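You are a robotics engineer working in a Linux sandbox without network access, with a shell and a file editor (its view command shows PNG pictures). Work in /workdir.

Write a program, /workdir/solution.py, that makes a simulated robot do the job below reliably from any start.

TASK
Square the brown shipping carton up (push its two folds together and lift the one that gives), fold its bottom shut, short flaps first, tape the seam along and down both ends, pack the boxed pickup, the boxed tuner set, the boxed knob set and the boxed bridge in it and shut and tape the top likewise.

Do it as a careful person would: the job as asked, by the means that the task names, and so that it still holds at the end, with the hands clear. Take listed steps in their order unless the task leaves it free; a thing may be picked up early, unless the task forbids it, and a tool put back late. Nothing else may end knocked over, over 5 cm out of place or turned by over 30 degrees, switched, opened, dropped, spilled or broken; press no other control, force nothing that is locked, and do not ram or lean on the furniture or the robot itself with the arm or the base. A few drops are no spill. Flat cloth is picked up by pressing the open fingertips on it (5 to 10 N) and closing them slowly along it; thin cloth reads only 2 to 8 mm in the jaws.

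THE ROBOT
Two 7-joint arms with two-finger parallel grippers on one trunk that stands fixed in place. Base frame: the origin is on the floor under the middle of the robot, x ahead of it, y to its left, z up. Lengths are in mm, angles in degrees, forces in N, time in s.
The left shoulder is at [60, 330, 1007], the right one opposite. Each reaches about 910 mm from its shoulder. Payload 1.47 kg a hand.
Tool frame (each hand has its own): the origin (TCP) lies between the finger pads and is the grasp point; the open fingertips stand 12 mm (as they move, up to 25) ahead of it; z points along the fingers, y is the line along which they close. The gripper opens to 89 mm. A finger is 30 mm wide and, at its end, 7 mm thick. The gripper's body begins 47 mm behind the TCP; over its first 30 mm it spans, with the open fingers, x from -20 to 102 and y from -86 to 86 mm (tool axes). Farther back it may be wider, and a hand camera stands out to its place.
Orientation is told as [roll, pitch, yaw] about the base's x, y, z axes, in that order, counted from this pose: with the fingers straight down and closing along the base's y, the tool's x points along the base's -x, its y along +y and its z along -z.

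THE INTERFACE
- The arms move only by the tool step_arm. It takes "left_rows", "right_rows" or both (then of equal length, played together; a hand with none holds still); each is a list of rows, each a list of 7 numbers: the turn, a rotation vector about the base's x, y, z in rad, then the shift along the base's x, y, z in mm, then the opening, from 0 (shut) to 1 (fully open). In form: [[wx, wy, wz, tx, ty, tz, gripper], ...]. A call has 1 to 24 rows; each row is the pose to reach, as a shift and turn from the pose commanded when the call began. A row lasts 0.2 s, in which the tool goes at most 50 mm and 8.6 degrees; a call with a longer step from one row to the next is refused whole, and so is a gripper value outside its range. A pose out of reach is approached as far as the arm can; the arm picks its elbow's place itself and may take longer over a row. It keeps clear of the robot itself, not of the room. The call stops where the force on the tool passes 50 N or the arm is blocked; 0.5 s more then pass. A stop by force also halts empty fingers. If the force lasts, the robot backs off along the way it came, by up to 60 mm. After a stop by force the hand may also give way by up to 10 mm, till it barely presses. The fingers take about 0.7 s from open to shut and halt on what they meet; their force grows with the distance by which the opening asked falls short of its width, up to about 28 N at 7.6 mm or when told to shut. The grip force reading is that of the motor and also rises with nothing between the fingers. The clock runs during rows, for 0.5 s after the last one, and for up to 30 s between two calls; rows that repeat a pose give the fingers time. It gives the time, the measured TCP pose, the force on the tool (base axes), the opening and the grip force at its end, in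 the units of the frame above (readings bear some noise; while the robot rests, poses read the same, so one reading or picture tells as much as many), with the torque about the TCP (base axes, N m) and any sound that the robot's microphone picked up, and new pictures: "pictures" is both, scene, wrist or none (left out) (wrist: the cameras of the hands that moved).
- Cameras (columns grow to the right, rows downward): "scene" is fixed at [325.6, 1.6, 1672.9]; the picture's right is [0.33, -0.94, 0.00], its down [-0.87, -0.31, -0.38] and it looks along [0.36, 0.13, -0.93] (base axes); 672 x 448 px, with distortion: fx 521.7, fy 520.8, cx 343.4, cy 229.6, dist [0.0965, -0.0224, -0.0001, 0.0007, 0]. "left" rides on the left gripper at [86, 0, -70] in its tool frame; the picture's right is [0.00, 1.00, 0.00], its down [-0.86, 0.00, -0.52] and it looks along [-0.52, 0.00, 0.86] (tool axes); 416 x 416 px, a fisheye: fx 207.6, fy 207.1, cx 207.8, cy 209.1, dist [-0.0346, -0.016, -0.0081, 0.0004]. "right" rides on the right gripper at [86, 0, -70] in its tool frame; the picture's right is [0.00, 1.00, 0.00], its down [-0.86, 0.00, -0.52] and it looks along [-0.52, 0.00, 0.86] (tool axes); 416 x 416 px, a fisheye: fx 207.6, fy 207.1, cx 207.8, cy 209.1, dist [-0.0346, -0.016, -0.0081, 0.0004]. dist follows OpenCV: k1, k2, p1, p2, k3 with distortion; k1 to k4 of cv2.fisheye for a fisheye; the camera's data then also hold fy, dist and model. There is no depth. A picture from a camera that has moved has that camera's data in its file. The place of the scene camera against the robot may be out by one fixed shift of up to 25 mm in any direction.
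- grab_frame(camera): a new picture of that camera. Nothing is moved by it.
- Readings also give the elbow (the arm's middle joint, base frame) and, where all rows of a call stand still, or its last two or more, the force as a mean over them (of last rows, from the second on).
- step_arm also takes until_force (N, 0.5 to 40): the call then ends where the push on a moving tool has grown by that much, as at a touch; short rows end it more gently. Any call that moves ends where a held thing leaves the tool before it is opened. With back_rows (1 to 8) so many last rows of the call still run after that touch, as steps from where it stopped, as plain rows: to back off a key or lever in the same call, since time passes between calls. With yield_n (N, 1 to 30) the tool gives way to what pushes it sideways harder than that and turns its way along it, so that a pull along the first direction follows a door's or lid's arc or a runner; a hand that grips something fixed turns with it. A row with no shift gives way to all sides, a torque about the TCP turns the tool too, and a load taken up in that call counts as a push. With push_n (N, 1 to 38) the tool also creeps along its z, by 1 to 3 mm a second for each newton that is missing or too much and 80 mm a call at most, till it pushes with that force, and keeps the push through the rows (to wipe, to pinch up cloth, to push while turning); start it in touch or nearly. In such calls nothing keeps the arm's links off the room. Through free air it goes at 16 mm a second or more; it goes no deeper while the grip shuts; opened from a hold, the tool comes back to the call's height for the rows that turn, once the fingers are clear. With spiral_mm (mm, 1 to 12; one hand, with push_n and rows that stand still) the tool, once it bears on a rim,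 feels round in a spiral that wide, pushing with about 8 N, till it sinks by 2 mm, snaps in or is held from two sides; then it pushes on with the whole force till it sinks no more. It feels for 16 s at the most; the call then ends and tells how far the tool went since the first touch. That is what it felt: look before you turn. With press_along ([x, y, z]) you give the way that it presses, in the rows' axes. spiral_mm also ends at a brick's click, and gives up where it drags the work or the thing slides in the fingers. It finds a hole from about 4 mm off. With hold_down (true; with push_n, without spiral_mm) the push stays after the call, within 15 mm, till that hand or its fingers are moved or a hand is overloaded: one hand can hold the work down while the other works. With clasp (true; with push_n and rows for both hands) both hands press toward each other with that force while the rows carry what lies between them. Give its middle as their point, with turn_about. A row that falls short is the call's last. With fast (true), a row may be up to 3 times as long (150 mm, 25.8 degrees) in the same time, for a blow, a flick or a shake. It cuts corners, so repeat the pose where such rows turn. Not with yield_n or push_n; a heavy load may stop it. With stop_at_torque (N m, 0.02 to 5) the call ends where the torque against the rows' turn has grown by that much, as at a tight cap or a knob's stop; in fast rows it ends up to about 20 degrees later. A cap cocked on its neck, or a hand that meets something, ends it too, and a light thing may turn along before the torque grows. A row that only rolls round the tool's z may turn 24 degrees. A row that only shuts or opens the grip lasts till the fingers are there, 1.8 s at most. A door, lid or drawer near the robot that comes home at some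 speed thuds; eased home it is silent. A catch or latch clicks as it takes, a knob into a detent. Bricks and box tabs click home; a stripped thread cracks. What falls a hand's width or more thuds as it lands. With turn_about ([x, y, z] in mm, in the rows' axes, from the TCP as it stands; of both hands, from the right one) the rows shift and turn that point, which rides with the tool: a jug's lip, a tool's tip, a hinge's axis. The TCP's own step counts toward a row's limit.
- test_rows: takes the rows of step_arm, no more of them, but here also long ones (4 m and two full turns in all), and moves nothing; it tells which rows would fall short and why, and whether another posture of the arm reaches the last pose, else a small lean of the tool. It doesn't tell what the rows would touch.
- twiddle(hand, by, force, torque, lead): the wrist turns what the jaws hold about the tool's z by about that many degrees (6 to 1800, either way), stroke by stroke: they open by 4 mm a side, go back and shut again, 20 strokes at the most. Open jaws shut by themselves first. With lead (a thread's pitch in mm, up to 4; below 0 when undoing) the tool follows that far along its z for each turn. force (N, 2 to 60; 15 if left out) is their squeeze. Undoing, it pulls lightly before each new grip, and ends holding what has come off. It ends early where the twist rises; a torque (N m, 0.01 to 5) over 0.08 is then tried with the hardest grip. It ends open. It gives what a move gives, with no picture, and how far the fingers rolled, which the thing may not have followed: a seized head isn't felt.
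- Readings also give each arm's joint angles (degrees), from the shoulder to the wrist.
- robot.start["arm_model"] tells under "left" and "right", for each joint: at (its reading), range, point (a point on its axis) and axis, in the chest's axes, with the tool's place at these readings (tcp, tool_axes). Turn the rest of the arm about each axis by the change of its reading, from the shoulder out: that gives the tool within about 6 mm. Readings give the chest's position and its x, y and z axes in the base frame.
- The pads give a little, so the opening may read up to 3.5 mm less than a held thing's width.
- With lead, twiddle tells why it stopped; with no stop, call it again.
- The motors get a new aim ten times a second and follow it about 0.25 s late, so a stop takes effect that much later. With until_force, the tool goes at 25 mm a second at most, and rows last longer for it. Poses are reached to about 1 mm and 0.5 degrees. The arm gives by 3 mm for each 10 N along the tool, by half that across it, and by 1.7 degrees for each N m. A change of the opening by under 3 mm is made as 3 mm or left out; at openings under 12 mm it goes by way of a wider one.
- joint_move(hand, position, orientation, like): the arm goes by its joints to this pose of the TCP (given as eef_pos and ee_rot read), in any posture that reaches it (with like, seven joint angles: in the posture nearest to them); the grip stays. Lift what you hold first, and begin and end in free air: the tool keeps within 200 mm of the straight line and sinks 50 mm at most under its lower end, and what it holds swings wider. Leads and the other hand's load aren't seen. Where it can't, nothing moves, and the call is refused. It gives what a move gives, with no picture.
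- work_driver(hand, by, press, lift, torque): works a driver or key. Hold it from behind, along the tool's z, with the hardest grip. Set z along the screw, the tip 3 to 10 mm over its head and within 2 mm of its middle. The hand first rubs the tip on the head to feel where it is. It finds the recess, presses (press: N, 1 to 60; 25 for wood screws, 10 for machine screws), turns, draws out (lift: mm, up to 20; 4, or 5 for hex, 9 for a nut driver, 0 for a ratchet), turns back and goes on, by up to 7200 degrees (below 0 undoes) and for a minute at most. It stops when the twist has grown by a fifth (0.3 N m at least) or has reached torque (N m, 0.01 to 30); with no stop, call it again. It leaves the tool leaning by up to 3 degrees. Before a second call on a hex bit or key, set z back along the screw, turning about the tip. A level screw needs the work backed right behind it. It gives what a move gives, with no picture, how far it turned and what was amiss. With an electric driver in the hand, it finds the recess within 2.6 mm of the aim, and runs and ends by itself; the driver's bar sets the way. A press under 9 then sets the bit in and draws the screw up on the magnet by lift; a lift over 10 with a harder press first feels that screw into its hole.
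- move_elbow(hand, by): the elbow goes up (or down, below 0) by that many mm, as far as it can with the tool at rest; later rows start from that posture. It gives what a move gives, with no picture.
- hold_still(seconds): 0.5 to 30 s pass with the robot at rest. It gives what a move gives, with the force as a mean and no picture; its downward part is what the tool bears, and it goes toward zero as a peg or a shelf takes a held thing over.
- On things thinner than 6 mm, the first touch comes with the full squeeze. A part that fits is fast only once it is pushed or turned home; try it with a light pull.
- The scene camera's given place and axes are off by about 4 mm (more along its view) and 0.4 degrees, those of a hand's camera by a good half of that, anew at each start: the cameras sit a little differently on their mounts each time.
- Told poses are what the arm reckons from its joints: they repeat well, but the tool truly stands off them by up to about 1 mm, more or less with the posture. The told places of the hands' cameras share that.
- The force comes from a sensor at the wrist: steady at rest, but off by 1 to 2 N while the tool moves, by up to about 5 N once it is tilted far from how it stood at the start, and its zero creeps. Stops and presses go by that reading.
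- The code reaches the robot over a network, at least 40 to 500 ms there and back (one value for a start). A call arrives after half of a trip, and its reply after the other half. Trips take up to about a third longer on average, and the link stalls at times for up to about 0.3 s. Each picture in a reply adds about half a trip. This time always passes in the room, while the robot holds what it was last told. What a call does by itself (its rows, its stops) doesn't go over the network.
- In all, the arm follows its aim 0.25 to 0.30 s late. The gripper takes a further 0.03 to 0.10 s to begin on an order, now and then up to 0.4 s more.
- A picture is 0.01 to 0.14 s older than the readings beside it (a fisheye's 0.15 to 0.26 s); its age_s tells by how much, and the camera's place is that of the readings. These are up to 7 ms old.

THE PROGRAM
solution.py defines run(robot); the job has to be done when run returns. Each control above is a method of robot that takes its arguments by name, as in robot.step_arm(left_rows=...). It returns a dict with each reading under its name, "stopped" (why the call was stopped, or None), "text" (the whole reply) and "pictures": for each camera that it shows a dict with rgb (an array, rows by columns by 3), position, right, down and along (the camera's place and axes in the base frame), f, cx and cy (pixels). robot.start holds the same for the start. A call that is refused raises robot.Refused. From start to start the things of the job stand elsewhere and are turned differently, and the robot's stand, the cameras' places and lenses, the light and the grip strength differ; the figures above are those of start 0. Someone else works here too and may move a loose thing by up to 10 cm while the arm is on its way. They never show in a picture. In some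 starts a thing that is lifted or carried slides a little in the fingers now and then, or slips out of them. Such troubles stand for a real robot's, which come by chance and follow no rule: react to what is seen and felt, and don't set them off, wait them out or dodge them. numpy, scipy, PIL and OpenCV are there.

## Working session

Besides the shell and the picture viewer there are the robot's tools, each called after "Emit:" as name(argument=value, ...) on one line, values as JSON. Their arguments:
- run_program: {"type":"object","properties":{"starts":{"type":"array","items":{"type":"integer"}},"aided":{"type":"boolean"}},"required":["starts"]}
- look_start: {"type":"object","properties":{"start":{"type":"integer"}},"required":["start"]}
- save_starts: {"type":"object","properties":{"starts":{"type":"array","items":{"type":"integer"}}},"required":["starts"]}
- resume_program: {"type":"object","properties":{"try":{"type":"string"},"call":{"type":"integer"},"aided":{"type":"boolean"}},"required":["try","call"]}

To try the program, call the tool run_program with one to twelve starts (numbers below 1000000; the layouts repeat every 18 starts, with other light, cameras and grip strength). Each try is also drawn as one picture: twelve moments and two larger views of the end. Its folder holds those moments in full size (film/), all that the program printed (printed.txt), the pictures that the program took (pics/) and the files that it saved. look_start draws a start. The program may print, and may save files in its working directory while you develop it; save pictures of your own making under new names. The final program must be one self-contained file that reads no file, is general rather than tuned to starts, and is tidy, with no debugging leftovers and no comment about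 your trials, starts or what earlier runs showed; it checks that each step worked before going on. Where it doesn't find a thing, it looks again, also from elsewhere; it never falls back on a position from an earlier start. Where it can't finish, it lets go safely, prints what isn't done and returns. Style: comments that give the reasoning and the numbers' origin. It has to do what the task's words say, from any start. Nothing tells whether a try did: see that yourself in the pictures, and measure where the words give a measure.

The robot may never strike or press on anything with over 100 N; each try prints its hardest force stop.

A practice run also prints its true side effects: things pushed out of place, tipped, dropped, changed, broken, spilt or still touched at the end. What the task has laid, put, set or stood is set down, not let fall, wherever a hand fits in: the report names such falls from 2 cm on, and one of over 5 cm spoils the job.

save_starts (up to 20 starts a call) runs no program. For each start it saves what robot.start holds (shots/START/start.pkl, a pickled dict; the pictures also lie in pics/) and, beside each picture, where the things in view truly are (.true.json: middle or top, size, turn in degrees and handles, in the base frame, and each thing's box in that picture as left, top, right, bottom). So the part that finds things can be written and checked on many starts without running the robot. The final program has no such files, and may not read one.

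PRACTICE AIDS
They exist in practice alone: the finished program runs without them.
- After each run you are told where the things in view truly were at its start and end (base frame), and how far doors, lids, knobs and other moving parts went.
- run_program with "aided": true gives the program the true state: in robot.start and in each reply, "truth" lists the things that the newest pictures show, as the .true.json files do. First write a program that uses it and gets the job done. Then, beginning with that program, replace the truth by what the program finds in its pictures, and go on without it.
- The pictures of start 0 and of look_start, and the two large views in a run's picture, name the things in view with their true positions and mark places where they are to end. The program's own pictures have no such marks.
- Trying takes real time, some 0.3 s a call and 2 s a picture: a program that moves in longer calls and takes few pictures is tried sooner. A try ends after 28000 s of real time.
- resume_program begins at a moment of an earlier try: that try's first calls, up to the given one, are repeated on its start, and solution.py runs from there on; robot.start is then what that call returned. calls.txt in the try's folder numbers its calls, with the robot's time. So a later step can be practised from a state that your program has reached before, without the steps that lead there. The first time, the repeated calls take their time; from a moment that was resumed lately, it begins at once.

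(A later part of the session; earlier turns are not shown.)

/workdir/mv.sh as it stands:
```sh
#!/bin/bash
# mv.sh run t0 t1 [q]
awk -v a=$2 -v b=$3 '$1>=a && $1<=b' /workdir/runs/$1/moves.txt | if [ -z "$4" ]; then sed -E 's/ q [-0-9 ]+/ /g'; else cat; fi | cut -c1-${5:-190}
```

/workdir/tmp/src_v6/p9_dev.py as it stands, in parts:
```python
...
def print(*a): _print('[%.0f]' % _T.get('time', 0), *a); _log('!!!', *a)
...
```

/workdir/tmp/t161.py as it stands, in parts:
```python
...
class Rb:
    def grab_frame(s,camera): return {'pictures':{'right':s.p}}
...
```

```bash
cd /workdir && cp -r src tmp/src_v7 && cat > solution.py <<'EOF'
import numpy as np
def run(robot):
    print(robot.start['text'][:1500])
    print(robot.start['stopped'])
    for k in range(2):
        o = robot.grab_frame(camera='scene')
        tr = o.get('truth') or []
        if isinstance(tr, dict): tr = tr.get('things', [])
        for t in tr:
            if t['name'] in ('brown shipping carton', 'brown shipping carton back wall', 'brown shipping carton inside'): print({k: t[k] for k in t if k in ('name', 'centre', 'yaw', 'tilt', 'top')})
        robot.hold_still(seconds=1)
    robot.grab_frame(camera='left'); robot.grab_frame(camera='right')
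EOF
cat src/p1a_fit.py | sed -n '/^def fit/,$p' | head -120; cat src/p1b_find.py
```

```text
def fit(views, strokes, frame, reach, panels=(), step=4.0):
    """The frame near `frame` in which the model's strokes lie best on edges, and how well (0 to 1).

    `reach` bounds the three shifts and the three turns. All of it is searched in
    steps of `step` mm; then the steps are halved round the best few, down to 0.3 mm.
    """
    origin, R = frame[:2]
    seen = [(view, strokes[view.sees(origin + strokes @ R.T, placed(panels, origin, R))]) for view in views]
    seen = [(view, own) for view, own in seen if len(own)]
    count = sum(len(own) for _, own in seen)
    if count < 6:
        return Pose(origin, R), 0.0
    arm = np.sqrt((strokes ** 2).sum(axis=2).mean())
    steps = step * np.repeat([1, math.degrees(1 / arm)], 3) * (np.array(reach) > 0)
    changes = np.array(list(itertools.product(*(s * np.arange(-round(r / s), round(r / s) + 1) if r else [0]
                                                for r, s in zip(reach, steps)))), float)
    neighbours = np.array(list(itertools.product(*((-1, 0, 1) if r else (0,) for r in reach))))
    while True:
        # A stroke that moves out of sight counts as much as one on no edge at all.
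        scores = np.concatenate([sum(np.nan_to_num(view.contrast(carried(own, frame, part), step), nan=0.15).sum(axis=1)
                                     for view, own in seen) / count
                                 for part in np.array_split(changes, len(changes) // 1000 + 1)])
        best = changes[np.argsort(-scores)[:16 if step > 2 else 4]]
        if step < 0.45:
            turned = Rotation.from_rotvec(np.radians(best[0, 3:])).as_matrix()
            return Pose(origin + R @ best[0, :3], R @ turned), float(scores.max())
        step, steps = step / 2, steps / 2
        changes = np.unique((best[:, None] + neighbours * steps).reshape(-1, 6).round(6), axis=0)


def fit_place(views, strokes, place, far, turned, panels=(), step=4.0):
    """As `fit`, for a thing that stands on the table."""
    pose, score = fit(views, strokes, (place.c, place.R), (far, far, 0, 0, 0, turned), panels, step)
    return Place(*pose.p, place.yaw + wrap(bearing(pose.R[:, 0]) - place.yaw)), score


def ramp(values, low, high):
    return np.clip((values - low) / (high - low), 0, 1)


class Plan:
    """What views show of an area (its corners) on the level z, as if seen from straight above."""
    CELL = 3.0

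    def __init__(self, views, area, z):
        self.points = self.grid(*area) + z * Z
        colours = np.array([view.colour(self.points) for view in views])
        # Where views overlap, the one that sees the plane most finely counts most.
        weights = np.array([((view.at[2] - z) / np.linalg.norm(self.points - view.at, axis=2) ** 3) ** 2
                            for view in views])[..., None] * np.isfinite(colours)
        self.colours = np.nansum(colours * weights, axis=0) / np.where(weights.any(axis=0), weights.sum(axis=0), np.nan)
        self.bright, self.warm, self.green = np.moveaxis(self.colours, -1, 0)

    def grid(self, low, high):
        xs, ys = (np.arange(a, b + 1, self.CELL) for a, b in zip(low, high))
        return np.stack(np.broadcast_arrays(xs[:, None], ys, 0), axis=2)

    def match(self, terms, radius, yaws, count=1):
        """The best few (place, score) for a shape.

        `terms(e, u)` lists (layer, region, weight): the layer's mean over that region
        of the shape counts so much. What no view shows counts as 0.
        """
        scores, half = [], self.CELL * math.ceil(radius / self.CELL)
        for yaw in yaws:
            e, u, _ = np.moveaxis(self.grid((-half, -half), (half, half)) @ turn(Z, yaw), -1, 0)
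            scores.append(sum(cv2.filter2D(np.float32(np.nan_to_num(layer)), -1, np.float32(weight * region / region.sum()),
                                           borderType=cv2.BORDER_CONSTANT) for layer, region, weight in terms(e, u)))
        best, turned = np.max(scores, axis=0), np.argmax(scores, axis=0)
        peaks = sorted(zip(*np.nonzero(best == ndimage.maximum_filter(best, 7))), key=lambda cell: -best[cell])
        return [(Place(*self.points[cell], yaws[turned[cell]]), float(best[cell])) for cell in peaks[:count]]

    def match_block(self, layer, long, wide, yaws, count=1):
        """As `match`, for a rectangle at whose outline a layer steps from 1 down to 0."""
        def terms(e, u):
            out = np.maximum(np.abs(e) - long / 2, np.abs(u) - wide / 2)
            return [(layer - 0.5, np.abs(out + 8 * s) < 8, s) for s in (1, -1)]
        return self.match(terms, math.hypot(long, wide) / 2 + 24, yaws, count)


# ------------------------------------------------------------------ finding things

REACHED = (180, -560), (1000, 480)      # corners of the area that the arms reach, with a margin
MAT_DEEP, MAT_WIDE = 225.0, 325.0       # half sizes
FLAPS = {'far': X, 'near': -X, 'left': Y, 'right': -Y}      # the way out through each flap's wall
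# How far the upper flaps stand bent in: at first, with the short ones creased, with all creased, and taped.
OPEN, HALF_FOLDED, FOLDED, SHUT = (dict(zip(FLAPS, (short, short, long, long)))
                                   for short, long in ((0, 0), (60, 0), (88, 48), (90, 90)))
TAPE_HALF = 24.0


def around(place, radius):
    return place.c[:2] - radius, place.c[:2] + radius


def best_of(fits, least):
    """The thing of the best (thing, score), or None if that score is under `least`."""
    thing, score = max(fits, key=lambda found: found[1], default=(None, 0))
    return thing if score > least else None


def mat_colour(view):
    """The grey mat shows a camera's colour cast: it is the coolest of the large areas before the robot."""
    colours = Plan([view], ((380, -250), (780, 200)), TABLE).colours.reshape(-1, 3)
    colours = colours[np.isfinite(colours[:, 0])]
    return np.median(colours[np.abs(colours[:, 1] - np.percentile(colours[:, 1], 20)) < 0.1], axis=0)


def find_mat(views):
    plan = Plan(views, REACHED, TABLE)
    return best_of(plan.match_block(ramp(-plan.warm, -0.28, -0.12), 2 * MAT_DEEP, 2 * MAT_WIDE, [0]), 0.15)


def find_leaflet(views, mat):
    """The middle of the line where the white leaflet stands behind the mat."""
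    plans = [Plan([view], (mat.at(100, -400)[:2], mat.at(MAT_DEEP + 120, 450)[:2]), TABLE) for view in views]
    # Glare is white too, but not from every side.
    white = np.fmin.reduce([ramp(plan.bright - plan.warm, 0.15, 0.55) for plan in plans]) - 0.5
    return best_of(plans[0].match(lambda e, u: [(white, (np.abs(u) < 200) & (np.abs(e - 12 * s) < 12), s) for s in (1, -1)],
                                  205, range(-20, 21, 2)), 0.45)


def flat_strokes():
    """The upper layer of the flat carton, its short panel towards +u: outline and slots.

    The long panel lies level, 12 mm up; the short one slopes down from it to 7.
    """
    def at(e, u):
        return e, u, float(np.interp(u, [30, FLAT_WIDE], [12, 7]))

    edges = [(at(-50, u), at(50, u)) for u in (-FLAT_WIDE, FLAT_WIDE)]
    for s in (1, -1):
        for reach, near, far in ((FLAT_DEEP, -176, 27), (FLAT_DEEP - 2, 32, 176)):
            corners = [at(s * 51, near), at(s * reach, near), at(s * reach, far), at(s * 51, far)]
            edges += zip(corners, corners[1:])
    return np.vstack([line(*edge) for edge in edges])


def find_flat(views, area, last=None):
    """The flat carton, with u towards its short upper panel."""
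    plan = Plan(views, area, TABLE + 10)
    blocks = plan.match_block(ramp(plan.warm, 0.12, 0.28), 2 * FLAT_DEEP, 2 * FLAT_WIDE, range(-90, 90, 4), 2)
    guesses = [Place(*rough.c[:2], TABLE, wrap(rough.yaw + half)) for rough, _ in blocks for half in (0, 180)]
    return best_of((fit_place(views, flat_strokes(), guess, 12, 4) for guess in guesses + [last] if guess), 0.36)


def flap_panel(name, angle, up=1):
    """A flap of the standing carton, bent in by `angle`; `up` is -1 for those underneath."""
    out = FLAPS[name]
    hinge, rise, long, half = ((SHORT_HINGE, SHORT_RISE, SHORT_FLAP, 72) if out[0]
                               else (LONG_HINGE, LONG_RISE, LONG_FLAP, 102))
    along = half * np.cross(Z, out)
    return hinge * out + up * rise * Z - along, 2 * along, long * (up * cos(angle) * Z - sin(angle) * out)


def carton_panels(carton, angles):
    """Walls and flaps of the standing carton, with the upper flaps at these angles."""
    walls = faces(2 * np.array([HALF_LONG, HALF_WIDE, HALF_HIGH + 1]))[:4]
    under = [flap_panel(name, 0, -1) for name in FLAPS if carton.c[2] > UPRIGHT + 1]
    return walls + under + [flap_panel(name, angle) for name, angle in angles.items()]


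def find_carton(views, last, states):
    """(place, state) of the standing carton, its flaps being about as in one of these states.

    Shifted along a wall, half of the edges still match. So it is not only sought
    near its last place but also, more coarsely, as far as someone may have moved it.
    """
    fits = []
    for state in states:
        panels = carton_panels(last, state)
        rough, _ = fit_place(views, borders(panels, 45), last, 110, 16, panels, step=9)
        for guess in (last, rough) if rough.off(last) > 10 else (last,):
            place, score = fit_place(views, borders(panels), guess, 16, 6, panels)
            fits.append(((place, state), score))
    return best_of(fits, 0.28)


def flap_angle(views, carton, angles, name):
    """How far a flap is bent in: where every view shows its free edges, and board within them."""
    others = placed(carton_panels(carton, {k: a for k, a in angles.items() if k != name}), carton.c, carton.R)
    tried = np.arange(-16, 100, 2)
    panels = placed([flap_panel(name, angle) for angle in tried], carton.c, carton.R)
    edges = np.array([np.vstack([line(c + up, c + up + along, 12), line(c + 0.3 * up, c + up, 10),
                                 line(c + along + 0.3 * up, c + along + up, 10)]) for c, along, up in panels])
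    face = np.array([np.vstack([line(c + k * up, c + k * up + along, 12) for k in (0.6, 0.85)]) for c, along, up in panels])
    scores = 1.0
    for view in views:
        bright, warm, _ = np.moveaxis(view.colour(face[:, :, 1]), -1, 0)
        scores *= np.where(view.sees(edges, others), view.contrast(edges, 1.5), 0.3).mean(axis=1)
        scores *= np.where(view.sees(face, others), ramp(warm, 0.1, 0.25) * ramp(bright, -1.5, -1.2), 1).mean(axis=1)
    # Edges behind the carton can line up by chance, so a surprise has to be clearly better.
    return int(tried[np.argmax(np.nan_to_num(scores) ** (1 / len(views)) + 0.06 * (np.abs(tried - angles[name]) < 15))])


def tape_shows(views, start, end, across):
    """Whether both edges of a strip of tape run all the way from `start` to `end`, within 10 mm."""
    edges = np.array([[line(start, end, 16) + (off + s * TAPE_HALF) * across for s in (1, -1)] for off in range(-10, 11)])
    # Glare or a finger may spoil one view or one edge, but hardly all at the same place.
    contrasts = np.nan_to_num([view.contrast(edges, 1.5) for view in views])
    return contrasts[:, contrasts.mean(axis=(0, 2, 3)).argmax()].max(axis=(0, 1)).min() > 0.25


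def gun_strokes():
    """The lying gun (u is the roll's side): rim of the roll, ring round its red hub, roller and handle."""
    return np.vstack([roll_strokes(16) + HUB * (1, -1, -1), circle(ROLLER * (1, -1, 0) + 27 * Z, ROLLER_RADIUS, 6),
                      *(line((HANDLE_END + 6, u, 8), (18, u, 8), 10) for u in (-HANDLE_HALF, HANDLE_HALF))])


def roll_strokes(count):
    return np.vstack([circle(np.zeros(3), radius, count) for radius in (36, 38, ROLL_RADIUS - 0.5)])


def find_gun(views, area, last=None):
    plan = Plan(views, area, TABLE + 48)
    red = ramp(-plan.green, 0.08, 0.2)

    def terms(e, u):
        hub = np.hypot(e - ROLL[0], u + ROLL[1])
        handle = np.maximum(np.abs(e + 47) - 65, np.abs(u) - HANDLE_HALF)
        return [(red, (hub < 35) | (handle < 0), 1), (red, (np.abs(hub - 46) < 7) | (np.abs(handle - 12) < 6), -1)]

    guesses = [rough.raised(TABLE + GUN_HALF) for rough, _ in plan.match(terms, 150, range(-180, 180, 5))]
    return best_of((fit_place(views, gun_strokes(), guess, 9, 6, step=3) for guess in guesses + [last] if guess), 0.58)


def logo_disc(size):
    """Middle and radius of the logo on a box's printed face; a white stripe covers that face's last quarter."""
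    long, wide, high = size
    return np.array([-0.335 * long, -wide / 8, high / 2]), min(0.134 * long, 0.31 * wide)


def box_strokes(size, printed):
    """A box's edges and, on a printed top, those of the stripe and the logo."""
    long, wide, high = size
    strokes = [borders(faces(size)[:4], 12)]
    if printed:
        strokes += [line((-long / 2, wide / 4, high / 2), (long / 2, wide / 4, high / 2), 12), circle(*logo_disc(size), 10)]
    return np.vstack(strokes)


def inks(colours):
    """How far colours (against the mat's) are those of the blue, the red and the green box, from 0 to 1."""
    _, warm, green = np.moveaxis(colours, -1, 0)
    return {'pickup': ramp(-warm, 0.2, 0.4), 'tuner set': ramp(-green, 0.08, 0.2),
            'knob set': ramp(green - 0.3 * np.abs(warm), 0.06, 0.16)}


def ink(colours, name):
    """1 where colours are those of this box, -1 where they are another's."""
    bright, warm, _ = np.moveaxis(colours, -1, 0)
    black = ramp(-bright, 0, 0.3) * ramp(-warm, -0.3, -0.1)        # shadows are dark too, but warm
    shown = inks(colours)
    own, others = shown.pop(name, black), np.max([*shown.values()], axis=0)
    return own * (1 - others) - others


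def dyed(views, box):
    """How clearly a box's ink shows on any of its faces, since glare may wash one out. The black box shows none."""
    shares = np.linspace(0.25, 0.75, 5)
    points = np.array([[corner + i * a + j * b for i in shares for j in shares]
                       for corner, a, b in placed(faces(box.size), box.c, box.R)])
    shown = {name: np.nan_to_num(part).mean(axis=-1).max()
             for name, part in inks(np.array([view.colour(points) for view in views])).items()}
    return ramp(shown[box.name], 0, 0.5) if box.name in shown else 1 - ramp(max(shown.values()), 0.5, 1)


def marked(views, box):
    """How clearly the stripe and the logo stand out from a box's top. A plain top tells half as much."""
    long, wide, high = box.size
    along, (middle, radius) = np.linspace(-1, 1, 8), logo_disc(box.size)
    parts = ([box.at((0.125 + 0.275 * e) * long, u * wide, high / 2) for e in along for u in (-0.3, -0.15, 0, 0.15)],
             [box.at(0.42 * e * long, u * wide, high / 2) for e in along for u in (0.33, 0.42)],
             box.c + circle(middle, 0.7 * radius, 4).reshape(-1, 3) @ box.R.T)
    ground, stripe, logo = (np.ma.masked_invalid([view.colour(np.array(part)) for view in views]).mean(axis=1) for part in parts)
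    clearness = (np.minimum(stripe, logo) - ground)[:, 0] / 0.4 if box.printed else ink(ground, box.name) / 2
    return np.clip(clearness.filled(0).max(), 0, 1)


def fit_box(views, rough, far, turned):
    """(box, score) near a rough guess. Edges alone would not tell one box from another, or from a shadow."""
    place, score = fit_place(views, box_strokes(rough.size, rough.printed), rough, far, turned, faces(rough.size), 2.5)
    box = rough.at_place(place)
    return box, 0.7 * score + 0.2 * dyed(views, box) + 0.1 * marked(views, box)


def box_guesses(views, area, name, size, tumbled):
    """Where a box may lie with a face of this size up: by its print, and by its outline, which is all that glare leaves."""
    long, wide, high = size
    middle, radius = logo_disc(size)
    plan = Plan(views, area, TABLE + high)
    own = ink(plan.colours, name)
    light = np.tanh((plan.bright - ndimage.gaussian_filter(np.nan_to_num(plan.bright), 5)) / 0.25)
    change = np.linalg.norm(np.concatenate(np.gradient(plan.colours * (2, 3, 5), axis=(0, 1)), axis=2), axis=2)
    edges = change / (change + 0.3) - 0.3

    def by_print(e, u):
        top = (np.abs(e) < long / 2) & (np.abs(u) < wide / 2)
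        logo = np.hypot(e - middle[0], u - middle[1]) < radius
        return [(light, top & (u > wide / 4), 0.3), (light, logo, 0.3), (own - 0.6 * light, top & (u < wide / 4) & ~logo, 1)]

    def by_outline(e, u):
        out = np.maximum(np.abs(e) - long / 2, np.abs(u) - wide / 2)
        return [(edges, np.abs(out) < 2.5, 1), (edges, np.abs(out - 14) < 6, -1)]

    outlines = plan.match(by_outline, 78, range(0, 180, 12), 4)
    guesses = [(place, 0, True) for place, _ in plan.match(by_print, 57, range(-180, 180, 12), 5) + outlines]
    guesses += [(place, 180, True) for place, _ in outlines]
    if tumbled:     # a plain face may be up
        guesses += [(place, 0, False) for place, _ in plan.match_block(own, long, wide, range(0, 180, 12), 3) + outlines]
    return [Box(name, size, printed, Place(*place.c[:2], TABLE + high / 2, wrap(place.yaw + turned)))
            for place, turned, printed in guesses]


def find_box(views, area, name, gun, last, tumbled, least):
    """A box that lies as it came or, if it may have tumbled, on any long face. One wide and one narrow face are printed."""
    long, wide, high = BOXES[name][0]
    guesses = [guess for size in ((long, wide, high), (long, high, wide))[:1 + tumbled]
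               for guess in box_guesses(views, area, name, size, tumbled)]
    # The gun's red handle and round hub look much like a box's print.
    taken = [*gun_outline(gun), gun.at(ROLL[0], -ROLL[1])] if gun else []
    guesses = [guess for guess in guesses if all(norm(guess.c - point) > 33 for point in taken)]
    return best_of((fit_box(views, guess, 10, 12) for guess in guesses + [last] if guess), least)


def hand_strokes():
    """The open fingers' outline and the double rim of the gripper's body, in the tool frame."""
    edges = []
    for s in (1, -1):
        edges += [line((-12.9, s * 44.4, -20), (-12.9, s * 44.4, 6), 7), line((-10, s * 44.4, 10.1), (10, s * 44.4, 10.1), 7),
                  line((14, s * 46, 12.3), (14, s * 50, 12.3)), line((14, s * 53.2, 7), (14, s * 54.5, -12), 7)]
        edges += [line((33, 0, z), (33, s * 30, z - 0.7), 15) for z in (-50.1, -51.5)]
    return np.vstack(edges)


class Eyes:
    """The two hand cameras. They come much closer to the work than the scene camera does."""

    def __init__(self, robot, arms):
        self.robot, self.arms = robot, arms
        self.mount = dict.fromkeys(HANDS, np.zeros(3))      # a camera's true place against its told one, in the tool frame
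        self.cast = dict.fromkeys(HANDS, 0.0)

    def picture(self, hand):
        reply = self.robot.grab_frame(camera=hand)
        self.arms.now = {**self.arms.now, **reply}
        return reply['pictures'][hand]

    def view(self, hand, hide=(), picture=None):
        picture = picture or self.picture(hand)
        own = self.arms.pose(hand)
        hidden = [*hand_parts(own), hand_outline(self.arms.pose(OTHER[hand])), *hide]
        return View(picture, hidden, own.R @ self.mount[hand], self.cast[hand])

    def views(self, hide=()):
        return [self.view(hand, hide) for hand in HANDS]

    def calibrate(self, hand):
        """Each camera sits a few mm off its told place; where its own open fingers appear shows by how much."""
        picture = self.picture(hand)
        pose = self.arms.pose(hand)
        seen, score = fit([View(picture)], hand_strokes(), pose, (9, 9, 9, 0, 0, 0), step=1.5)
        if score < 0.5:
            raise Trouble('the %s camera does not show its fingers' % hand)
        self.mount[hand], self.cast[hand] = (pose.p - seen.p) @ pose.R, 0.0
        self.cast[hand] = mat_colour(self.view(hand, picture=picture))

    def gun_seat(self, last):
        """The gun's pose in the right tool frame, from its roll just under the camera, or None.

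        It may have swung about the pads, and slid along its handle or out towards the fingertips.
        The picture hardly tells that last slide from a swing, so it has to match clearly better.
        """
        picture = self.picture('right')
        hand = self.arms.pose('right')
        views = [View(picture, hand_parts(hand), hand.R @ self.mount['right'])]
        origin, R = hand.p + hand.R @ last.p, hand.R @ last.R

        def slid(along, out):
            pose, score = fit(views, roll_strokes(24) + HUB, (origin + R @ (along, 0, out), R), (9, 2, 0, 0, 14, 0), step=2)
            return pose, score - 0.04 * (out > 0)

        rough = best_of([slid(along, 0) for along in (0, -15, 15, 30, 45, 60)] + [slid(0, out) for out in (7, 14, 21, 28)], 0.42)
        if not rough:
            return None
        hub, _ = fit(views, roll_strokes(24), (rough.p + rough.R @ HUB, rough.R), (1, 1, 1, 0, 1, 0), step=1)
        return Pose((hub.p - hub.R @ HUB - hand.p) @ hand.R, hand.R.T @ hub.R)
```

Emit:
resume_program(try="097_start576", call=145, aided=true)

```text
start 576: the program ran to its end; ended at 286 s after 6 calls; force stops 0; side effects: order is still touched; order back is still touched; picture: runs/098_start576/film.png
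truly, at the start (base frame, mm): brown shipping carton middle [615.0, 120.0, 742.0], turned -90.0 degrees; boxed pickup middle [758.0, 323.0, 758.0], turned 79.0 degrees; brown shipping carton inside top [570.0, 120.0, 818.0], turned -90.0 degrees; boxed tuner set middle [822.0, 186.0, 757.0], turned -99.0 degrees; boxed knob set middle [638.0, 279.0, 755.0], turned 81.0 degrees; boxed bridge middle [824.0, -74.0, 754.0], turned 12.0 degrees; brown shipping carton back bottom flap middle [526.0, -30.0, 751.0], turned to 0.0 degrees (shut 90.0, open 0.0); brown shipping carton left bottom flap middle [530.0, 150.0, 748.0], turned to 0.0 degrees (shut 90.0, open 0.0); brown shipping carton front bottom flap middle [526.0, 120.0, 742.0], turned to 0.0 degrees (shut 90.0, open 0.0); brown shipping carton back wall middle [615.0, -30.0, 751.0], turned to 178.0 degrees (shut 90.0, open 0.0); red tape gun middle [614.0, -232.0, 769.0], turned 0.0 degrees; brown shipping carton left wall middle [615.0, 150.0, 748.0], turned to 2.0 degrees (shut 90.0, open 0.0)
truly, at the end (base frame, mm): brown shipping carton middle [533.0, 144.0, 902.0], turned 176.0 degrees; boxed pickup middle [758.0, 323.0, 758.0], turned 79.0 degrees; brown shipping carton inside top [551.0, 66.0, 938.0], turned 176.0 degrees; boxed tuner set middle [822.0, 186.0, 757.0], turned -99.0 degrees; boxed knob set middle [638.0, 279.0, 755.0], turned 81.0 degrees; boxed bridge middle [824.0, -74.0, 754.0], turned 12.0 degrees; brown shipping carton back wall middle [518.0, -9.0, 901.0], turned to 91.3 degrees (shut 90.0, open 0.0); brown shipping carton back bottom flap middle [548.0, 27.0, 945.0], turned to 90.2 degrees (shut 90.0, open 0.0); brown shipping carton front bottom flap middle [557.0, 104.0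, 944.0], turned to 90.3 degrees (shut 90.0, open 0.0); brown shipping carton right bottom flap middle [493.0, 69.0, 978.0], turned to 90.0 degrees (shut 90.0, open 0.0); brown shipping carton front top flap middle [485.0, 148.0, 827.0], turned to 1.4 degrees (shut 90.0, open 0.0); brown shipping carton back top flap middle [471.0, -4.0, 827.0], turned to 0.7 degrees (shut 90.0, open 0.0); brown shipping carton left wall middle [615.0, 62.0, 844.0], turned to 88.7 degrees (shut 90.0, open 0.0); brown shipping carton right wall middle [435.0, 74.0, 959.0], turned to 88.7 degrees (shut 90.0, open 0.0); brown shipping carton left top flap middle [570.0, 66.0, 773.0], turned to 0.3 degrees (shut 90.0, open 0.0); brown shipping carton right top flap middle [390.0, 78.0, 887.0], turned to 0.0 degrees (shut 90.0, open 0.0)
truly, parts that move: brown shipping carton back bottom flap turns from 90 (shut) to 0 (open) degrees: 0 at the start, 0 to 90.3 on the way, 90.2 at the end; brown shipping carton left bottom flap turns from 90 (shut) to 0 (open) degrees: 0 at the start, 0 to 123.9 on the way, 90 at the end; brown shipping carton front bottom flap turns from 90 (shut) to 0 (open) degrees: 0 at the start, 0 to 90.3 on the way, 90.3 at the end; brown shipping carton back wall turns from 90 (shut) to 0 (open) degrees: 178 at the start, 45 to 178 on the way, 91.3 at the end; brown shipping carton left wall turns from 90 (shut) to 0 (open) degrees: 2 at the start, 2 to 135 on the way, 88.7 at the end; brown shipping carton left top flap turns from 90 (shut) to 0 (open) degrees: 0 at the start, 0 to 0.3 on the way, 0.3 at the end; brown shipping carton front top flap turns from 90 (shut) to 0 (open) degrees: 0 at the start, 0 to 4.7 on the way, 1.4 at the end; brown shipping carton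 back top flap turns from 90 (shut) to 0 (open) degrees: 0 at the start, -0.6 to 2.4 on the way, 0.7 at the end
time: 280.5
left_eef_pos: [559.5, 168.6, 937.8]
left_ee_rot: [-34.9, -29.5, -74.5]
left_ft_force: [0.4, 0.7, -0.9]
left_ft_torque: [-0.04, 0.08, -0.02]
left_grip_width: 62.4
left_grip_force: 0.1
left_joint angles: [1.3, 32.2, 1.3, 83.2, 33.6, 94.1, 92.0]
left_elbow: [260.0, 324.2, 1227.1]
right_eef_pos: [546.2, -37.1, 937.2]
right_ee_rot: [35.2, -29.8, 66.8]
right_ft_force: [0.7, -1.0, -0.7]
right_ft_torque: [0.09, 0.09, 0.05]
right_grip_width: 62.9
right_grip_force: 0.1
right_joint angles: [22.8, 29.5, -10.3, 89.4, 47.4, 83.2, 101.3]
right_elbow: [237.9, -264.9, 1236.8]
left joints allow a turn about the tool's z of: [320.0, -90.0]
right joints allow a turn about the tool's z of: [70.0, -340.0]
chest position: [-0.2, 0.1, 1007.0]
chest axes: [[1.0, 0.0, 0.0], [0.0, 1.0, 0.0], [0.0, 0.0, 1.0]]
stopped in row 7 (right hand): the held thing left the tool; the commanded pose is now the measured one
stopped in row 7 (right hand): the held thing left the tool; the commanded pose is now the measured one
{'name': 'brown shipping carton', 'centre': [533.0, 144.0, 902.0], 'yaw': 176.0, 'tilt': 91}
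{'name': 'brown shipping carton inside', 'top': [551.0, 66.0, 938.0], 'yaw': 176.0}
{'name': 'brown shipping carton back wall', 'centre': [518.0, -9.0, 901.0]}
{'name': 'brown shipping carton', 'centre': [533.0, 144.0, 902.0], 'yaw': 176.0, 'tilt': 91}
{'name': 'brown shipping carton inside', 'top': [551.0, 66.0, 938.0], 'yaw': 176.0}
{'name': 'brown shipping carton back wall', 'centre': [518.0, -9.0, 902.0]}
```

Emit:
resume_program(try="097_start576", call=148, aided=true)

```text
start 576: the program ran to its end; ended at 293 s after 6 calls; force stops 0; side effects: none; picture: runs/099_start576/film.png
truly, at the start (base frame, mm): brown shipping carton middle [615.0, 120.0, 742.0], turned -90.0 degrees; boxed pickup middle [758.0, 323.0, 758.0], turned 79.0 degrees; brown shipping carton inside top [570.0, 120.0, 818.0], turned -90.0 degrees; boxed tuner set middle [822.0, 186.0, 757.0], turned -99.0 degrees; boxed knob set middle [638.0, 279.0, 755.0], turned 81.0 degrees; boxed bridge middle [824.0, -74.0, 754.0], turned 12.0 degrees; brown shipping carton back bottom flap middle [526.0, -30.0, 751.0], turned to 0.0 degrees (shut 90.0, open 0.0); brown shipping carton left bottom flap middle [530.0, 150.0, 748.0], turned to 0.0 degrees (shut 90.0, open 0.0); brown shipping carton front bottom flap middle [526.0, 120.0, 742.0], turned to 0.0 degrees (shut 90.0, open 0.0); brown shipping carton back wall middle [615.0, -30.0, 751.0], turned to 178.0 degrees (shut 90.0, open 0.0); red tape gun middle [614.0, -232.0, 769.0], turned 0.0 degrees; brown shipping carton left wall middle [615.0, 150.0, 748.0], turned to 2.0 degrees (shut 90.0, open 0.0)
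truly, at the end (base frame, mm): brown shipping carton middle [527.0, 139.0, 866.0], turned 175.0 degrees; boxed pickup middle [758.0, 323.0, 758.0], turned 79.0 degrees; brown shipping carton inside top [520.0, 63.0, 911.0], turned 175.0 degrees; boxed tuner set middle [822.0, 186.0, 757.0], turned -99.0 degrees; boxed knob set middle [638.0, 279.0, 755.0], turned 81.0 degrees; boxed bridge middle [824.0, -74.0, 754.0], turned 12.0 degrees; brown shipping carton back wall middle [510.0, -14.0, 866.0], turned to 91.3 degrees (shut 90.0, open 0.0); brown shipping carton back top flap middle [510.0, -13.0, 778.0], turned to 0.2 degrees (shut 90.0, open 0.0); brown shipping carton front top flap middle [526.0, 139.0, 778.0], turned to 0.8 degrees (shut 90.0, open 0.0); brown shipping carton front bottom flap middle [523.0, 101.0, 917.0], turned to 90.3 degrees (shut 90.0, open 0.0); brown shipping carton back bottom flap middle [513.0, 25.0, 917.0], turned to 90.2 degrees (shut 90.0, open 0.0); brown shipping carton right bottom flap middle [450.0, 68.0, 913.0], turned to 90.0 degrees (shut 90.0, open 0.0); brown shipping carton left bottom flap middle [587.0, 58.0, 913.0], turned to 90.0 degrees (shut 90.0, open 0.0); brown shipping carton right wall middle [412.0, 72.0, 866.0], turned to 88.7 degrees (shut 90.0, open 0.0); brown shipping carton left wall middle [625.0, 54.0, 866.0], turned to 88.7 degrees (shut 90.0, open 0.0); brown shipping carton right top flap middle [412.0, 72.0, 782.0], turned to 0.0 degrees (shut 90.0, open 0.0)
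truly, parts that move: brown shipping carton back bottom flap turns from 90 (shut) to 0 (open) degrees: 0 at the start, 0 to 90.2 on the way, 90.2 at the end; brown shipping carton left bottom flap turns from 90 (shut) to 0 (open) degrees: 0 at the start, 0 to 90 on the way, 90 at the end; brown shipping carton front bottom flap turns from 90 (shut) to 0 (open) degrees: 0 at the start, 0 to 90.3 on the way, 90.3 at the end; brown shipping carton back wall turns from 90 (shut) to 0 (open) degrees: 178 at the start, 91.3 to 178 on the way, 91.3 at the end; brown shipping carton left wall turns from 90 (shut) to 0 (open) degrees: 2 at the start, 2 to 88.7 on the way, 88.7 at the end; brown shipping carton front top flap turns from 90 (shut) to 0 (open) degrees: 1.5 at the start, 0.8 to 1.5 on the way, 0.8 at the end; brown shipping carton back top flap turns from 90 (shut) to 0 (open) degrees: 0.7 at the start, 0 to 0.8 on the way, 0.2 at the end; brown shipping carton right bottom flap turns from 90 (shut) to 0 (open) degrees: 90 at the start, 90 to 90 on the way, 90 at the end
time: 287.9
left_eef_pos: [527.0, 190.5, 851.9]
left_ee_rot: [50.7, -24.1, -122.3]
left_ft_force: [0.3, -0.3, -0.6]
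left_ft_torque: [-0.04, -0.04, 0.0]
left_grip_width: 63.1
left_grip_force: 0.1
left_joint angles: [4.7, 5.6, 2.3, 142.4, 108.8, 36.5, -22.2]
left_elbow: [141.0, 321.2, 1293.1]
right_eef_pos: [504.8, -65.4, 848.5]
right_ee_rot: [-56.5, -32.2, 122.6]
right_ft_force: [0.4, -0.2, -0.3]
right_ft_torque: [0.04, -0.01, 0.06]
right_grip_width: 60.7
right_grip_force: 0.1
right_joint angles: [30.3, 9.8, -6.5, 141.0, 137.0, 38.6, -29.9]
right_elbow: [150.9, -283.9, 1286.8]
left joints allow a turn about the tool's z of: [150.0, -190.0]
right joints allow a turn about the tool's z of: [210.0, -150.0]
chest position: [-0.2, 0.1, 1007.0]
chest axes: [[1.0, 0.0, 0.0], [0.0, 1.0, 0.0], [0.0, 0.0, 1.0]]
None
{'name': 'brown shipping carton', 'centre': [527.0, 139.0, 866.0], 'yaw': 175.0, 'tilt': 90}
{'name': 'brown shipping carton inside', 'top': [520.0, 63.0, 911.0], 'yaw': 175.0}
{'name': 'brown shipping carton back wall', 'centre': [510.0, -14.0, 866.0]}
{'name': 'brown shipping carton', 'centre': [527.0, 139.0, 866.0], 'yaw': 175.0, 'tilt': 90}
{'name': 'brown shipping carton inside', 'top': [520.0, 63.0, 911.0], 'yaw': 175.0}
{'name': 'brown shipping carton back wall', 'centre': [510.0, -14.0, 866.0]}
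```

```bash
cd /workdir && grep -h "quarter_turn" runs/0[6-9]*/moves.txt | grep -c "" ; grep "quarter_turn" runs/0[6-9]*/moves.txt | grep "stopped" | sed -E 's/ q [-0-9 ]+/ /g' | cut -c1-230; ./mv.sh 095_start287 255 305
```

```text
1171
runs/062_start334/moves.txt:90.9 quarter_turn:1202 |l 500 162 867 F -0.5 -0.4 -0.5 w62/0 |r 476 -63 867 F -0.3 -0.6 -0.4 w62/0 stopped in row 3 (right hand): the held thing left the tool; the commanded 
runs/066_start120/moves.txt:92.5 quarter_turn:1202 |l 520 89 869 F -1.4 -1.5 -1.8 w62/0 |r 473 -130 869 F -0.2 -0.1 0.3 w62/0 stopped in row 3 (right hand): the held thing left the tool; the commanded 
runs/066_start330/moves.txt:88.3 quarter_turn:1202 |l 510 86 868 F -0.3 0.4 0.7 w62/0 |r 464 -130 868 F 0.0 0.3 -0.4 w62/0 stopped in row 3 (right hand): the held thing left the tool; the commanded 
runs/066_start334/moves.txt:93.4 quarter_turn:1202 |l 510 172 868 F -0.6 -0.3 -0.5 w62/0 |r 486 -53 867 F -0.3 -0.7 -0.5 w62/0 stopped in row 3 (left hand): the held thing left the tool; the commanded p
runs/066_start334/moves.txt:289.9 quarter_turn:1202 |l 466 166 854 F 0.0 -0.3 0.5 w62/0 |r 449 -41 847 F 0.5 -0.1 -0.1 w62/0 stopped in row 2 (right hand): the held thing left the tool; the commanded 
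runs/066_start335/moves.txt:294.1 quarter_turn:1202 |l 518 90 817 F 0.1 1.0 -1.1 w62/0 |r 475 -129 812 F -1.1 0.7 -0.5 w62/0 stopped in row 3 (right hand): the held thing left the tool; the commanded 
runs/067_start122/moves.txt:78.9 quarter_turn:1198 |l 494 223 947 F -1.4 1.3 -0.6 w62/0 |r 476 18 945 F -1.0 -0.5 -0.7 w62/0 stopped in row 9 (right hand): the held thing left the tool; the commanded 
runs/067_start122/moves.txt:84.6 quarter_turn:1202 |l 470 212 867 F -2.3 1.4 1.1 w62/0 |r 446 -13 867 F -1.7 0.5 -0.9 w62/0 stopped in row 3 (left hand): the held thing left the tool; the commanded p
runs/067_start122/moves.txt:267.3 quarter_turn:1202 |l 428 216 854 F -2.6 -0.4 -0.3 w62/0 |r 408 -12 844 F -1.0 1.6 -1.0 w62/0 stopped in row 3 (right hand): the held thing left the tool; the commanded 
runs/067_start122/moves.txt:281.4 quarter_turn:1202 |l 458 213 818 F -2.7 -0.5 -0.4 w62/0 |r 438 -15 810 F -1.3 1.1 -1.1 w62/0 stopped in row 3 (right hand): the held thing left the tool; the commanded 
runs/067_start306/moves.txt:249.5 quarter_turn:1198 |l 572 166 865 F 0.8 1.2 -0.8 w62/0 |r 550 -38 864 F -0.6 -1.5 0.3 w62/0 stopped in row 1 (right hand): the held thing left the tool; the commanded 
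runs/068_start403/moves.txt:85.6 quarter_turn:1202 |l 520 151 868 F -1.0 2.9 -0.2 w62/0 |r 496 -71 868 F 0.0 2.8 0.3 w62/0 stopped in row 3 (right hand): the held thing left the tool; the commanded 
runs/068_start405/moves.txt:57.5 quarter_turn:1202 |l 510 152 868 F 0.3 0.6 -1.0 w62/0 |r 486 -72 867 F -0.3 1.8 -0.3 w62/0 stopped in row 3 (left hand): the held thing left the tool; the commanded p
runs/068_start406/moves.txt:79.5 quarter_turn:1202 |l 510 162 867 F 1.0 -0.3 -0.3 w62/0 |r 486 -62 867 F 0.1 1.7 0.2 w62/0 stopped in row 3 (left hand): the held thing left the tool; the commanded p
runs/068_start407/moves.txt:111.0 quarter_turn:1202 |l 530 89 868 F 0.2 0.0 -0.1 w62/0 |r 484 -132 868 F 0.1 -0.3 -0.4 w62/0 stopped in row 3 (left hand): the held thing left the tool; the commanded p
runs/068_start408/moves.txt:87.4 quarter_turn:1202 |l 520 90 869 F 0.2 -0.1 0.5 w62/0 |r 472 -133 870 F 0.3 -0.6 1.0 w62/0 stopped in row 3 (right hand): the held thing left the tool; the commanded 
runs/068_start409/moves.txt:246.8 quarter_turn:1202 |l 428 188 854 F -1.1 0.0 -5.1 w62/0 |r 408 -43 846 F -0.3 0.2 0.2 w61/0 stopped in row 4 (right hand): the held thing left the tool; the commanded 
runs/069_start414/moves.txt:292.4 quarter_turn:1206 |l 538 165 894 F 0.4 1.1 -0.7 w62/0 |r 518 -39 892 F -0.3 -1.4 0.0 w62/0 stopped in row 3 (right hand): the held thing left the tool; the commanded 
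runs/071_start421/moves.txt:99.7 quarter_turn:1219 |l 519 151 868 F 0.0 -0.1 0.1 w62/0 |r 495 -73 867 F -0.7 -0.4 -0.4 w62/0 stopped in row 3 (right hand): the held thing left the tool; the commanded 
runs/072_start432/moves.txt:87.9 quarter_turn:1226 |l 567 171 869 F -0.8 0.6 -0.6 w62/0 |r 544 -52 870 F -2.0 0.9 -0.3 w62/0 stopped in row 3 (left hand): the held thing left the tool; the commanded p
runs/072_start440/moves.txt:91.3 quarter_turn:1226 |l 520 152 867 F -0.3 -0.2 0.0 w62/0 |r 496 -74 868 F 0.1 -0.6 -0.8 w62/0 stopped in row 3 (left hand): the held thing left the tool; the commanded p
runs/074_start513/moves.txt:264.0 quarter_turn:1228 |l 497 152 818 F 0.2 0.5 0.0 w62/0 |r 476 -72 812 F -0.7 1.0 3.0 w62/0 stopped in row 3 (right hand): the held thing left the tool; the commanded 
runs/074_start516/moves.txt:88.2 quarter_turn:1228 |l 521 88 869 F 0.2 -0.2 0.4 w62/0 |r 474 -131 869 F 0.2 0.0 0.6 w62/0 stopped in row 3 (right hand): the held thing left the tool; the commanded 
runs/074_start516/moves.txt:290.6 quarter_turn:1228 |l 507 92 816 F 0.1 -0.3 -0.1 w62/0 |r 464 -132 811 F 0.1 0.8 0.3 w62/0 stopped in row 3 (right hand): the held thing left the tool; the commanded 
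runs/080_start453/moves.txt:262.0 quarter_turn:1263 |l 376 224 853 F 0.1 0.4 0.2 w62/0 |r 380 -5 846 F 0.0 0.1 0.1 w62/0 stopped in row 3 (right hand): the held thing left the tool; the commanded 
runs/080_start461/moves.txt:315.3 quarter_turn:1261 |l 514 82 817 F 0.7 0.1 3.9 w62/0 |r 478 -121 814 F -0.8 -1.2 -0.8 w61/0 stopped in row 4 (right hand): the held thing left the tool; the commanded 
runs/080_start462/moves.txt:314.0 quarter_turn:1263 |l 508 91 817 F -0.2 -0.2 -0.4 w62/0 |r 465 -132 812 F -0.3 -0.5 0.1 w62/0 stopped in row 3 (right hand): the held thing left the tool; the commanded 
runs/080_start464/moves.txt:90.4 quarter_turn:1263 |l 470 211 868 F -0.8 0.3 -1.0 w62/0 |r 446 -16 868 F -0.1 -0.4 0.5 w62/0 stopped in row 3 (left hand): the held thing left the tool; the commanded p
runs/080_start464/moves.txt:282.3 quarter_turn:1263 |l 428 217 854 F -0.8 -0.4 -0.7 w62/0 |r 408 -12 845 F -0.5 -0.4 0.5 w62/0 stopped in row 3 (right hand): the held thing left the tool; the commanded 
runs/080_start464/moves.txt:298.2 quarter_turn:1263 |l 458 214 818 F -0.6 -0.2 -0.5 w62/0 |r 438 -14 810 F -0.3 -0.1 0.3 w62/0 stopped in row 3 (right hand): the held thing left the tool; the commanded 
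runs/082_start463/moves.txt:89.0 quarter_turn:1265 |l 470 189 867 F 0.4 0.3 0.0 w62/0 |r 446 -30 867 F 0.1 0.2 0.2 w62/0 stopped in row 3 (right hand): the held thing left the tool; the commanded 
runs/083_start469/moves.txt:314.6 quarter_turn:1265 |l 508 154 818 F 0.5 0.7 -0.3 w62/0 |r 486 -74 813 F -0.4 1.3 2.5 w62/0 stopped in row 3 (right hand): the held thing left the tool; the commanded 
runs/083_start471/moves.txt:67.8 quarter_turn:1265 |l 428 233 867 F -0.6 0.3 -1.9 w62/0 |r 427 7 868 F 1.3 1.5 -1.5 w62/0 stopped in row 3 (left hand): the held thing left the tool; the commanded p
runs/083_start472/moves.txt:278.3 quarter_turn:1265 |l 478 156 854 F -1.3 1.0 -0.1 w62/0 |r 457 -71 847 F 0.0 0.2 0.9 w62/0 stopped in row 3 (right hand): the held thing left the tool; the commanded 
runs/087_start484/moves.txt:94.2 quarter_turn:1265 |l 566 60 870 F 0.1 0.0 0.1 w62/0 |r 544 -164 870 F 1.0 0.5 0.3 w62/0 stopped in row 3 (left hand): the held thing left the tool; the commanded p
runs/091_start260/moves.txt:114.9 quarter_turn:1266 |l 519 150 867 F 2.7 1.6 3.7 w62/0 |r 496 -72 867 F 0.2 -0.2 0.0 w62/0 stopped in row 3 (right hand): the held thing left the tool; the commanded 
runs/091_start262/moves.txt:277.7 quarter_turn:1266 |l 498 163 818 F -0.2 -0.4 -0.2 w62/0 |r 477 -64 812 F 0.5 0.7 0.8 w62/0 stopped in row 3 (right hand): the held thing left the tool; the commanded 
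runs/091_start265/moves.txt:266.6 quarter_turn:1266 |l 457 184 818 F 0.0 -0.2 -0.4 w62/0 |r 439 -45 812 F 0.1 0.2 -0.2 w62/0 stopped in row 3 (right hand): the held thing left the tool; the commanded 
runs/092_start267/moves.txt:94.6 quarter_turn:1276 |l 530 140 869 F -0.3 0.1 -0.8 w62/0 |r 483 -82 869 F 0.6 -1.2 1.2 w62/0 stopped in row 3 (left hand): the held thing left the tool; the commanded p
runs/092_start267/moves.txt:319.9 quarter_turn:1276 |l 518 141 817 F -0.1 0.3 0.0 w62/0 |r 476 -80 811 F 0.3 -4.9 3.6 w62/0 stopped in row 3 (right hand): the held thing left the tool; the commanded 
runs/092_start268/moves.txt:92.7 quarter_turn:1276 |l 568 62 870 F -0.5 -0.6 0.2 w62/0 |r 544 -164 870 F -0.3 -0.3 0.4 w62/0 stopped in row 3 (right hand): the held thing left the tool; the commanded 
runs/092_start268/moves.txt:309.8 quarter_turn:1276 |l 555 62 816 F -1.0 -0.8 0.9 w62/0 |r 532 -162 815 F -0.8 -1.8 0.3 w62/0 stopped in row 3 (right hand): the held thing left the tool; the commanded 
runs/092_start270/moves.txt:94.6 quarter_turn:1276 |l 568 172 870 F -0.6 -0.3 -1.5 w62/0 |r 544 -53 870 F -1.1 0.4 0.1 w62/0 stopped in row 3 (left hand): the held thing left the tool; the commanded p
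runs/092_start271/moves.txt:93.3 quarter_turn:1276 |l 519 152 867 F 0.3 -0.1 0.2 w62/0 |r 496 -74 867 F 0.2 0.1 0.1 w62/0 stopped in row 3 (left hand): the held thing left the tool; the commanded p
runs/093_start267/moves.txt:98.8 quarter_turn:1278 |l 519 142 868 F -0.2 0.1 -0.6 w62/0 |r 495 -83 867 F 0.9 -0.5 1.4 w62/0 stopped in row 3 (left hand): the held thing left the tool; the commanded p
runs/093_start267/moves.txt:310.2 quarter_turn:1278 |l 478 146 854 F -0.4 0.2 0.2 w62/0 |r 457 -81 848 F -0.2 -4.4 3.3 w62/0 stopped in row 3 (right hand): the held thing left the tool; the commanded 
runs/093_start271/moves.txt:94.5 quarter_turn:1278 |l 519 150 867 F 0.1 -0.3 0.0 w62/0 |r 495 -72 868 F 0.1 0.3 -0.1 w62/0 stopped in row 3 (left hand): the held thing left the tool; the commanded p
runs/093_start272/moves.txt:97.5 quarter_turn:1278 |l 537 32 869 F -1.6 1.5 2.1 w62/0 |r 537 -192 868 F 0.1 -0.1 -0.7 w62/0 stopped in row 3 (right hand): the held thing left the tool; the commanded 
runs/093_start273/moves.txt:67.8 quarter_turn:1278 |l 429 236 866 F 0.5 -1.0 0.1 w62/0 |r 428 4 867 F 0.1 0.5 0.7 w62/0 stopped in row 4 (right hand): the held thing left the tool; the commanded 
runs/093_start274/moves.txt:275.0 quarter_turn:1278 |l 479 159 855 F 0.1 -0.3 -0.3 w62/0 |r 456 -73 847 F 1.4 -0.2 -0.1 w62/0 stopped in row 4 (right hand): the held thing left the tool; the commanded 
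runs/093_start276/moves.txt:95.7 quarter_turn:1278 |l 511 88 869 F -0.1 -0.3 0.3 w62/0 |r 464 -131 868 F 0.3 -0.8 0.0 w62/0 stopped in row 3 (left hand): the held thing left the tool; the commanded p
runs/093_start276/moves.txt:300.1 quarter_turn:1278 |l 499 91 817 F 0.0 -0.1 0.1 w62/0 |r 456 -132 812 F 0.5 -0.3 1.2 w62/0 stopped in row 3 (right hand): the held thing left the tool; the commanded 
runs/095_start291/moves.txt:71.2 quarter_turn:1280 |l 428 234 867 F 0.1 0.3 -0.3 w62/0 |r 428 7 867 F -1.2 0.5 -0.2 w62/0 stopped in row 3 (left hand): the held thing left the tool; the commanded p
runs/095_start291/moves.txt:275.8 quarter_turn:1280 |l 386 234 854 F -0.3 0.0 -0.3 w62/0 |r 390 5 845 F -0.7 0.9 -0.3 w60/0 stopped in row 3 (left hand): the held thing left the tool; the commanded p
runs/095_start347/moves.txt:66.1 quarter_turn:1280 |l 567 61 870 F 0.5 -0.5 0.0 w62/0 |r 544 -163 870 F 0.9 0.8 0.9 w62/0 stopped in row 3 (left hand): the held thing left the tool; the commanded p
255.6 quarter_turn:1278 |l 526 136 854 F 1.7 6.4 2.0 w62/1 |r 506 -68 850 F -2.5 -5.4 2.4 w63/2 
257.2 quarter_turn:1280 |l 527 161 853 F -0.1 -1.3 0.1 w62/0 |r 504 -95 850 F -0.2 0.1 -0.3 w62/0 
260.3 turn_over:1369 |l 540 146 855 F 2.0 -0.5 2.6 w62/0 |r 515 -81 855 F -0.2 -0.1 0.1 w62/0 
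261.9 quarter_turn:1272 |l 538 134 855 F 1.0 7.3 3.8 w63/2 |r 518 -70 855 F -0.4 -8.2 1.0 w62/2 
267.4 quarter_turn:1276 |l 554 132 831 F -0.1 4.8 -0.8 w62/1 |r 537 -73 828 F -0.1 -5.6 0.0 w62/1 
268.8 quarter_turn:1278 |l 554 132 818 F -1.9 5.4 2.8 w63/2 |r 538 -73 816 F -0.8 -6.5 3.7 w63/2 
270.4 quarter_turn:1280 |l 557 157 817 F 0.1 -1.0 -0.1 w62/0 |r 533 -98 813 F -0.4 0.3 -0.3 w62/0 
272.4 turn_over:1373 |l 566 171 892 F 0.9 -1.0 0.5 w62/0 |r 536 -113 892 F -0.3 0.1 -0.3 w62/0 
273.5 rise:1869 |l 566 172 959 F 1.1 -0.9 0.5 w62/0 |r 536 -113 958 F -0.7 0.2 -0.4 w62/0 
274.6 go:1875 |l 560 129 1008 F 0.2 -1.0 0.5 w89/0 |r 540 -69 1009 F -0.8 0.2 0.0 w89/0 
277.1 park:2132 |r 468 -195 1023 F -0.3 0.2 0.0 w89/0 
282.6 fetch:2149 |l 641 218 1001 F -0.1 -0.4 -0.1 w72/0 
284.0 fetch:2149 |l 654 232 1000 F -0.1 -0.5 -0.3 w72/0 
285.3 approach:1956 |l 654 232 891 F 0.0 -0.1 0.0 w72/0 
287.0 approach:1956 |l 654 232 818 F -0.3 -0.3 -0.2 w72/0 
288.4 fetch:2155 |l 656 230 812 F -0.2 -0.2 -0.3 w72/0 
290.3 grasp_box:1704 |l 656 230 783 F -0.3 -0.2 -0.6 w72/0 
292.3 grasp_box:1706 |l 655 230 784 F 0.0 -0.3 -0.4 w52/15 
294.9 grasp_box:1712 |l 655 230 1000 F -0.3 -0.1 -2.1 w52/15 
298.5 stow:2170 |l 524 31 1000 F 0.0 -0.2 -2.3 w52/15 
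300.4 set_box:1755 |l 526 32 975 F -0.4 -0.4 -2.3 w52/16 
```

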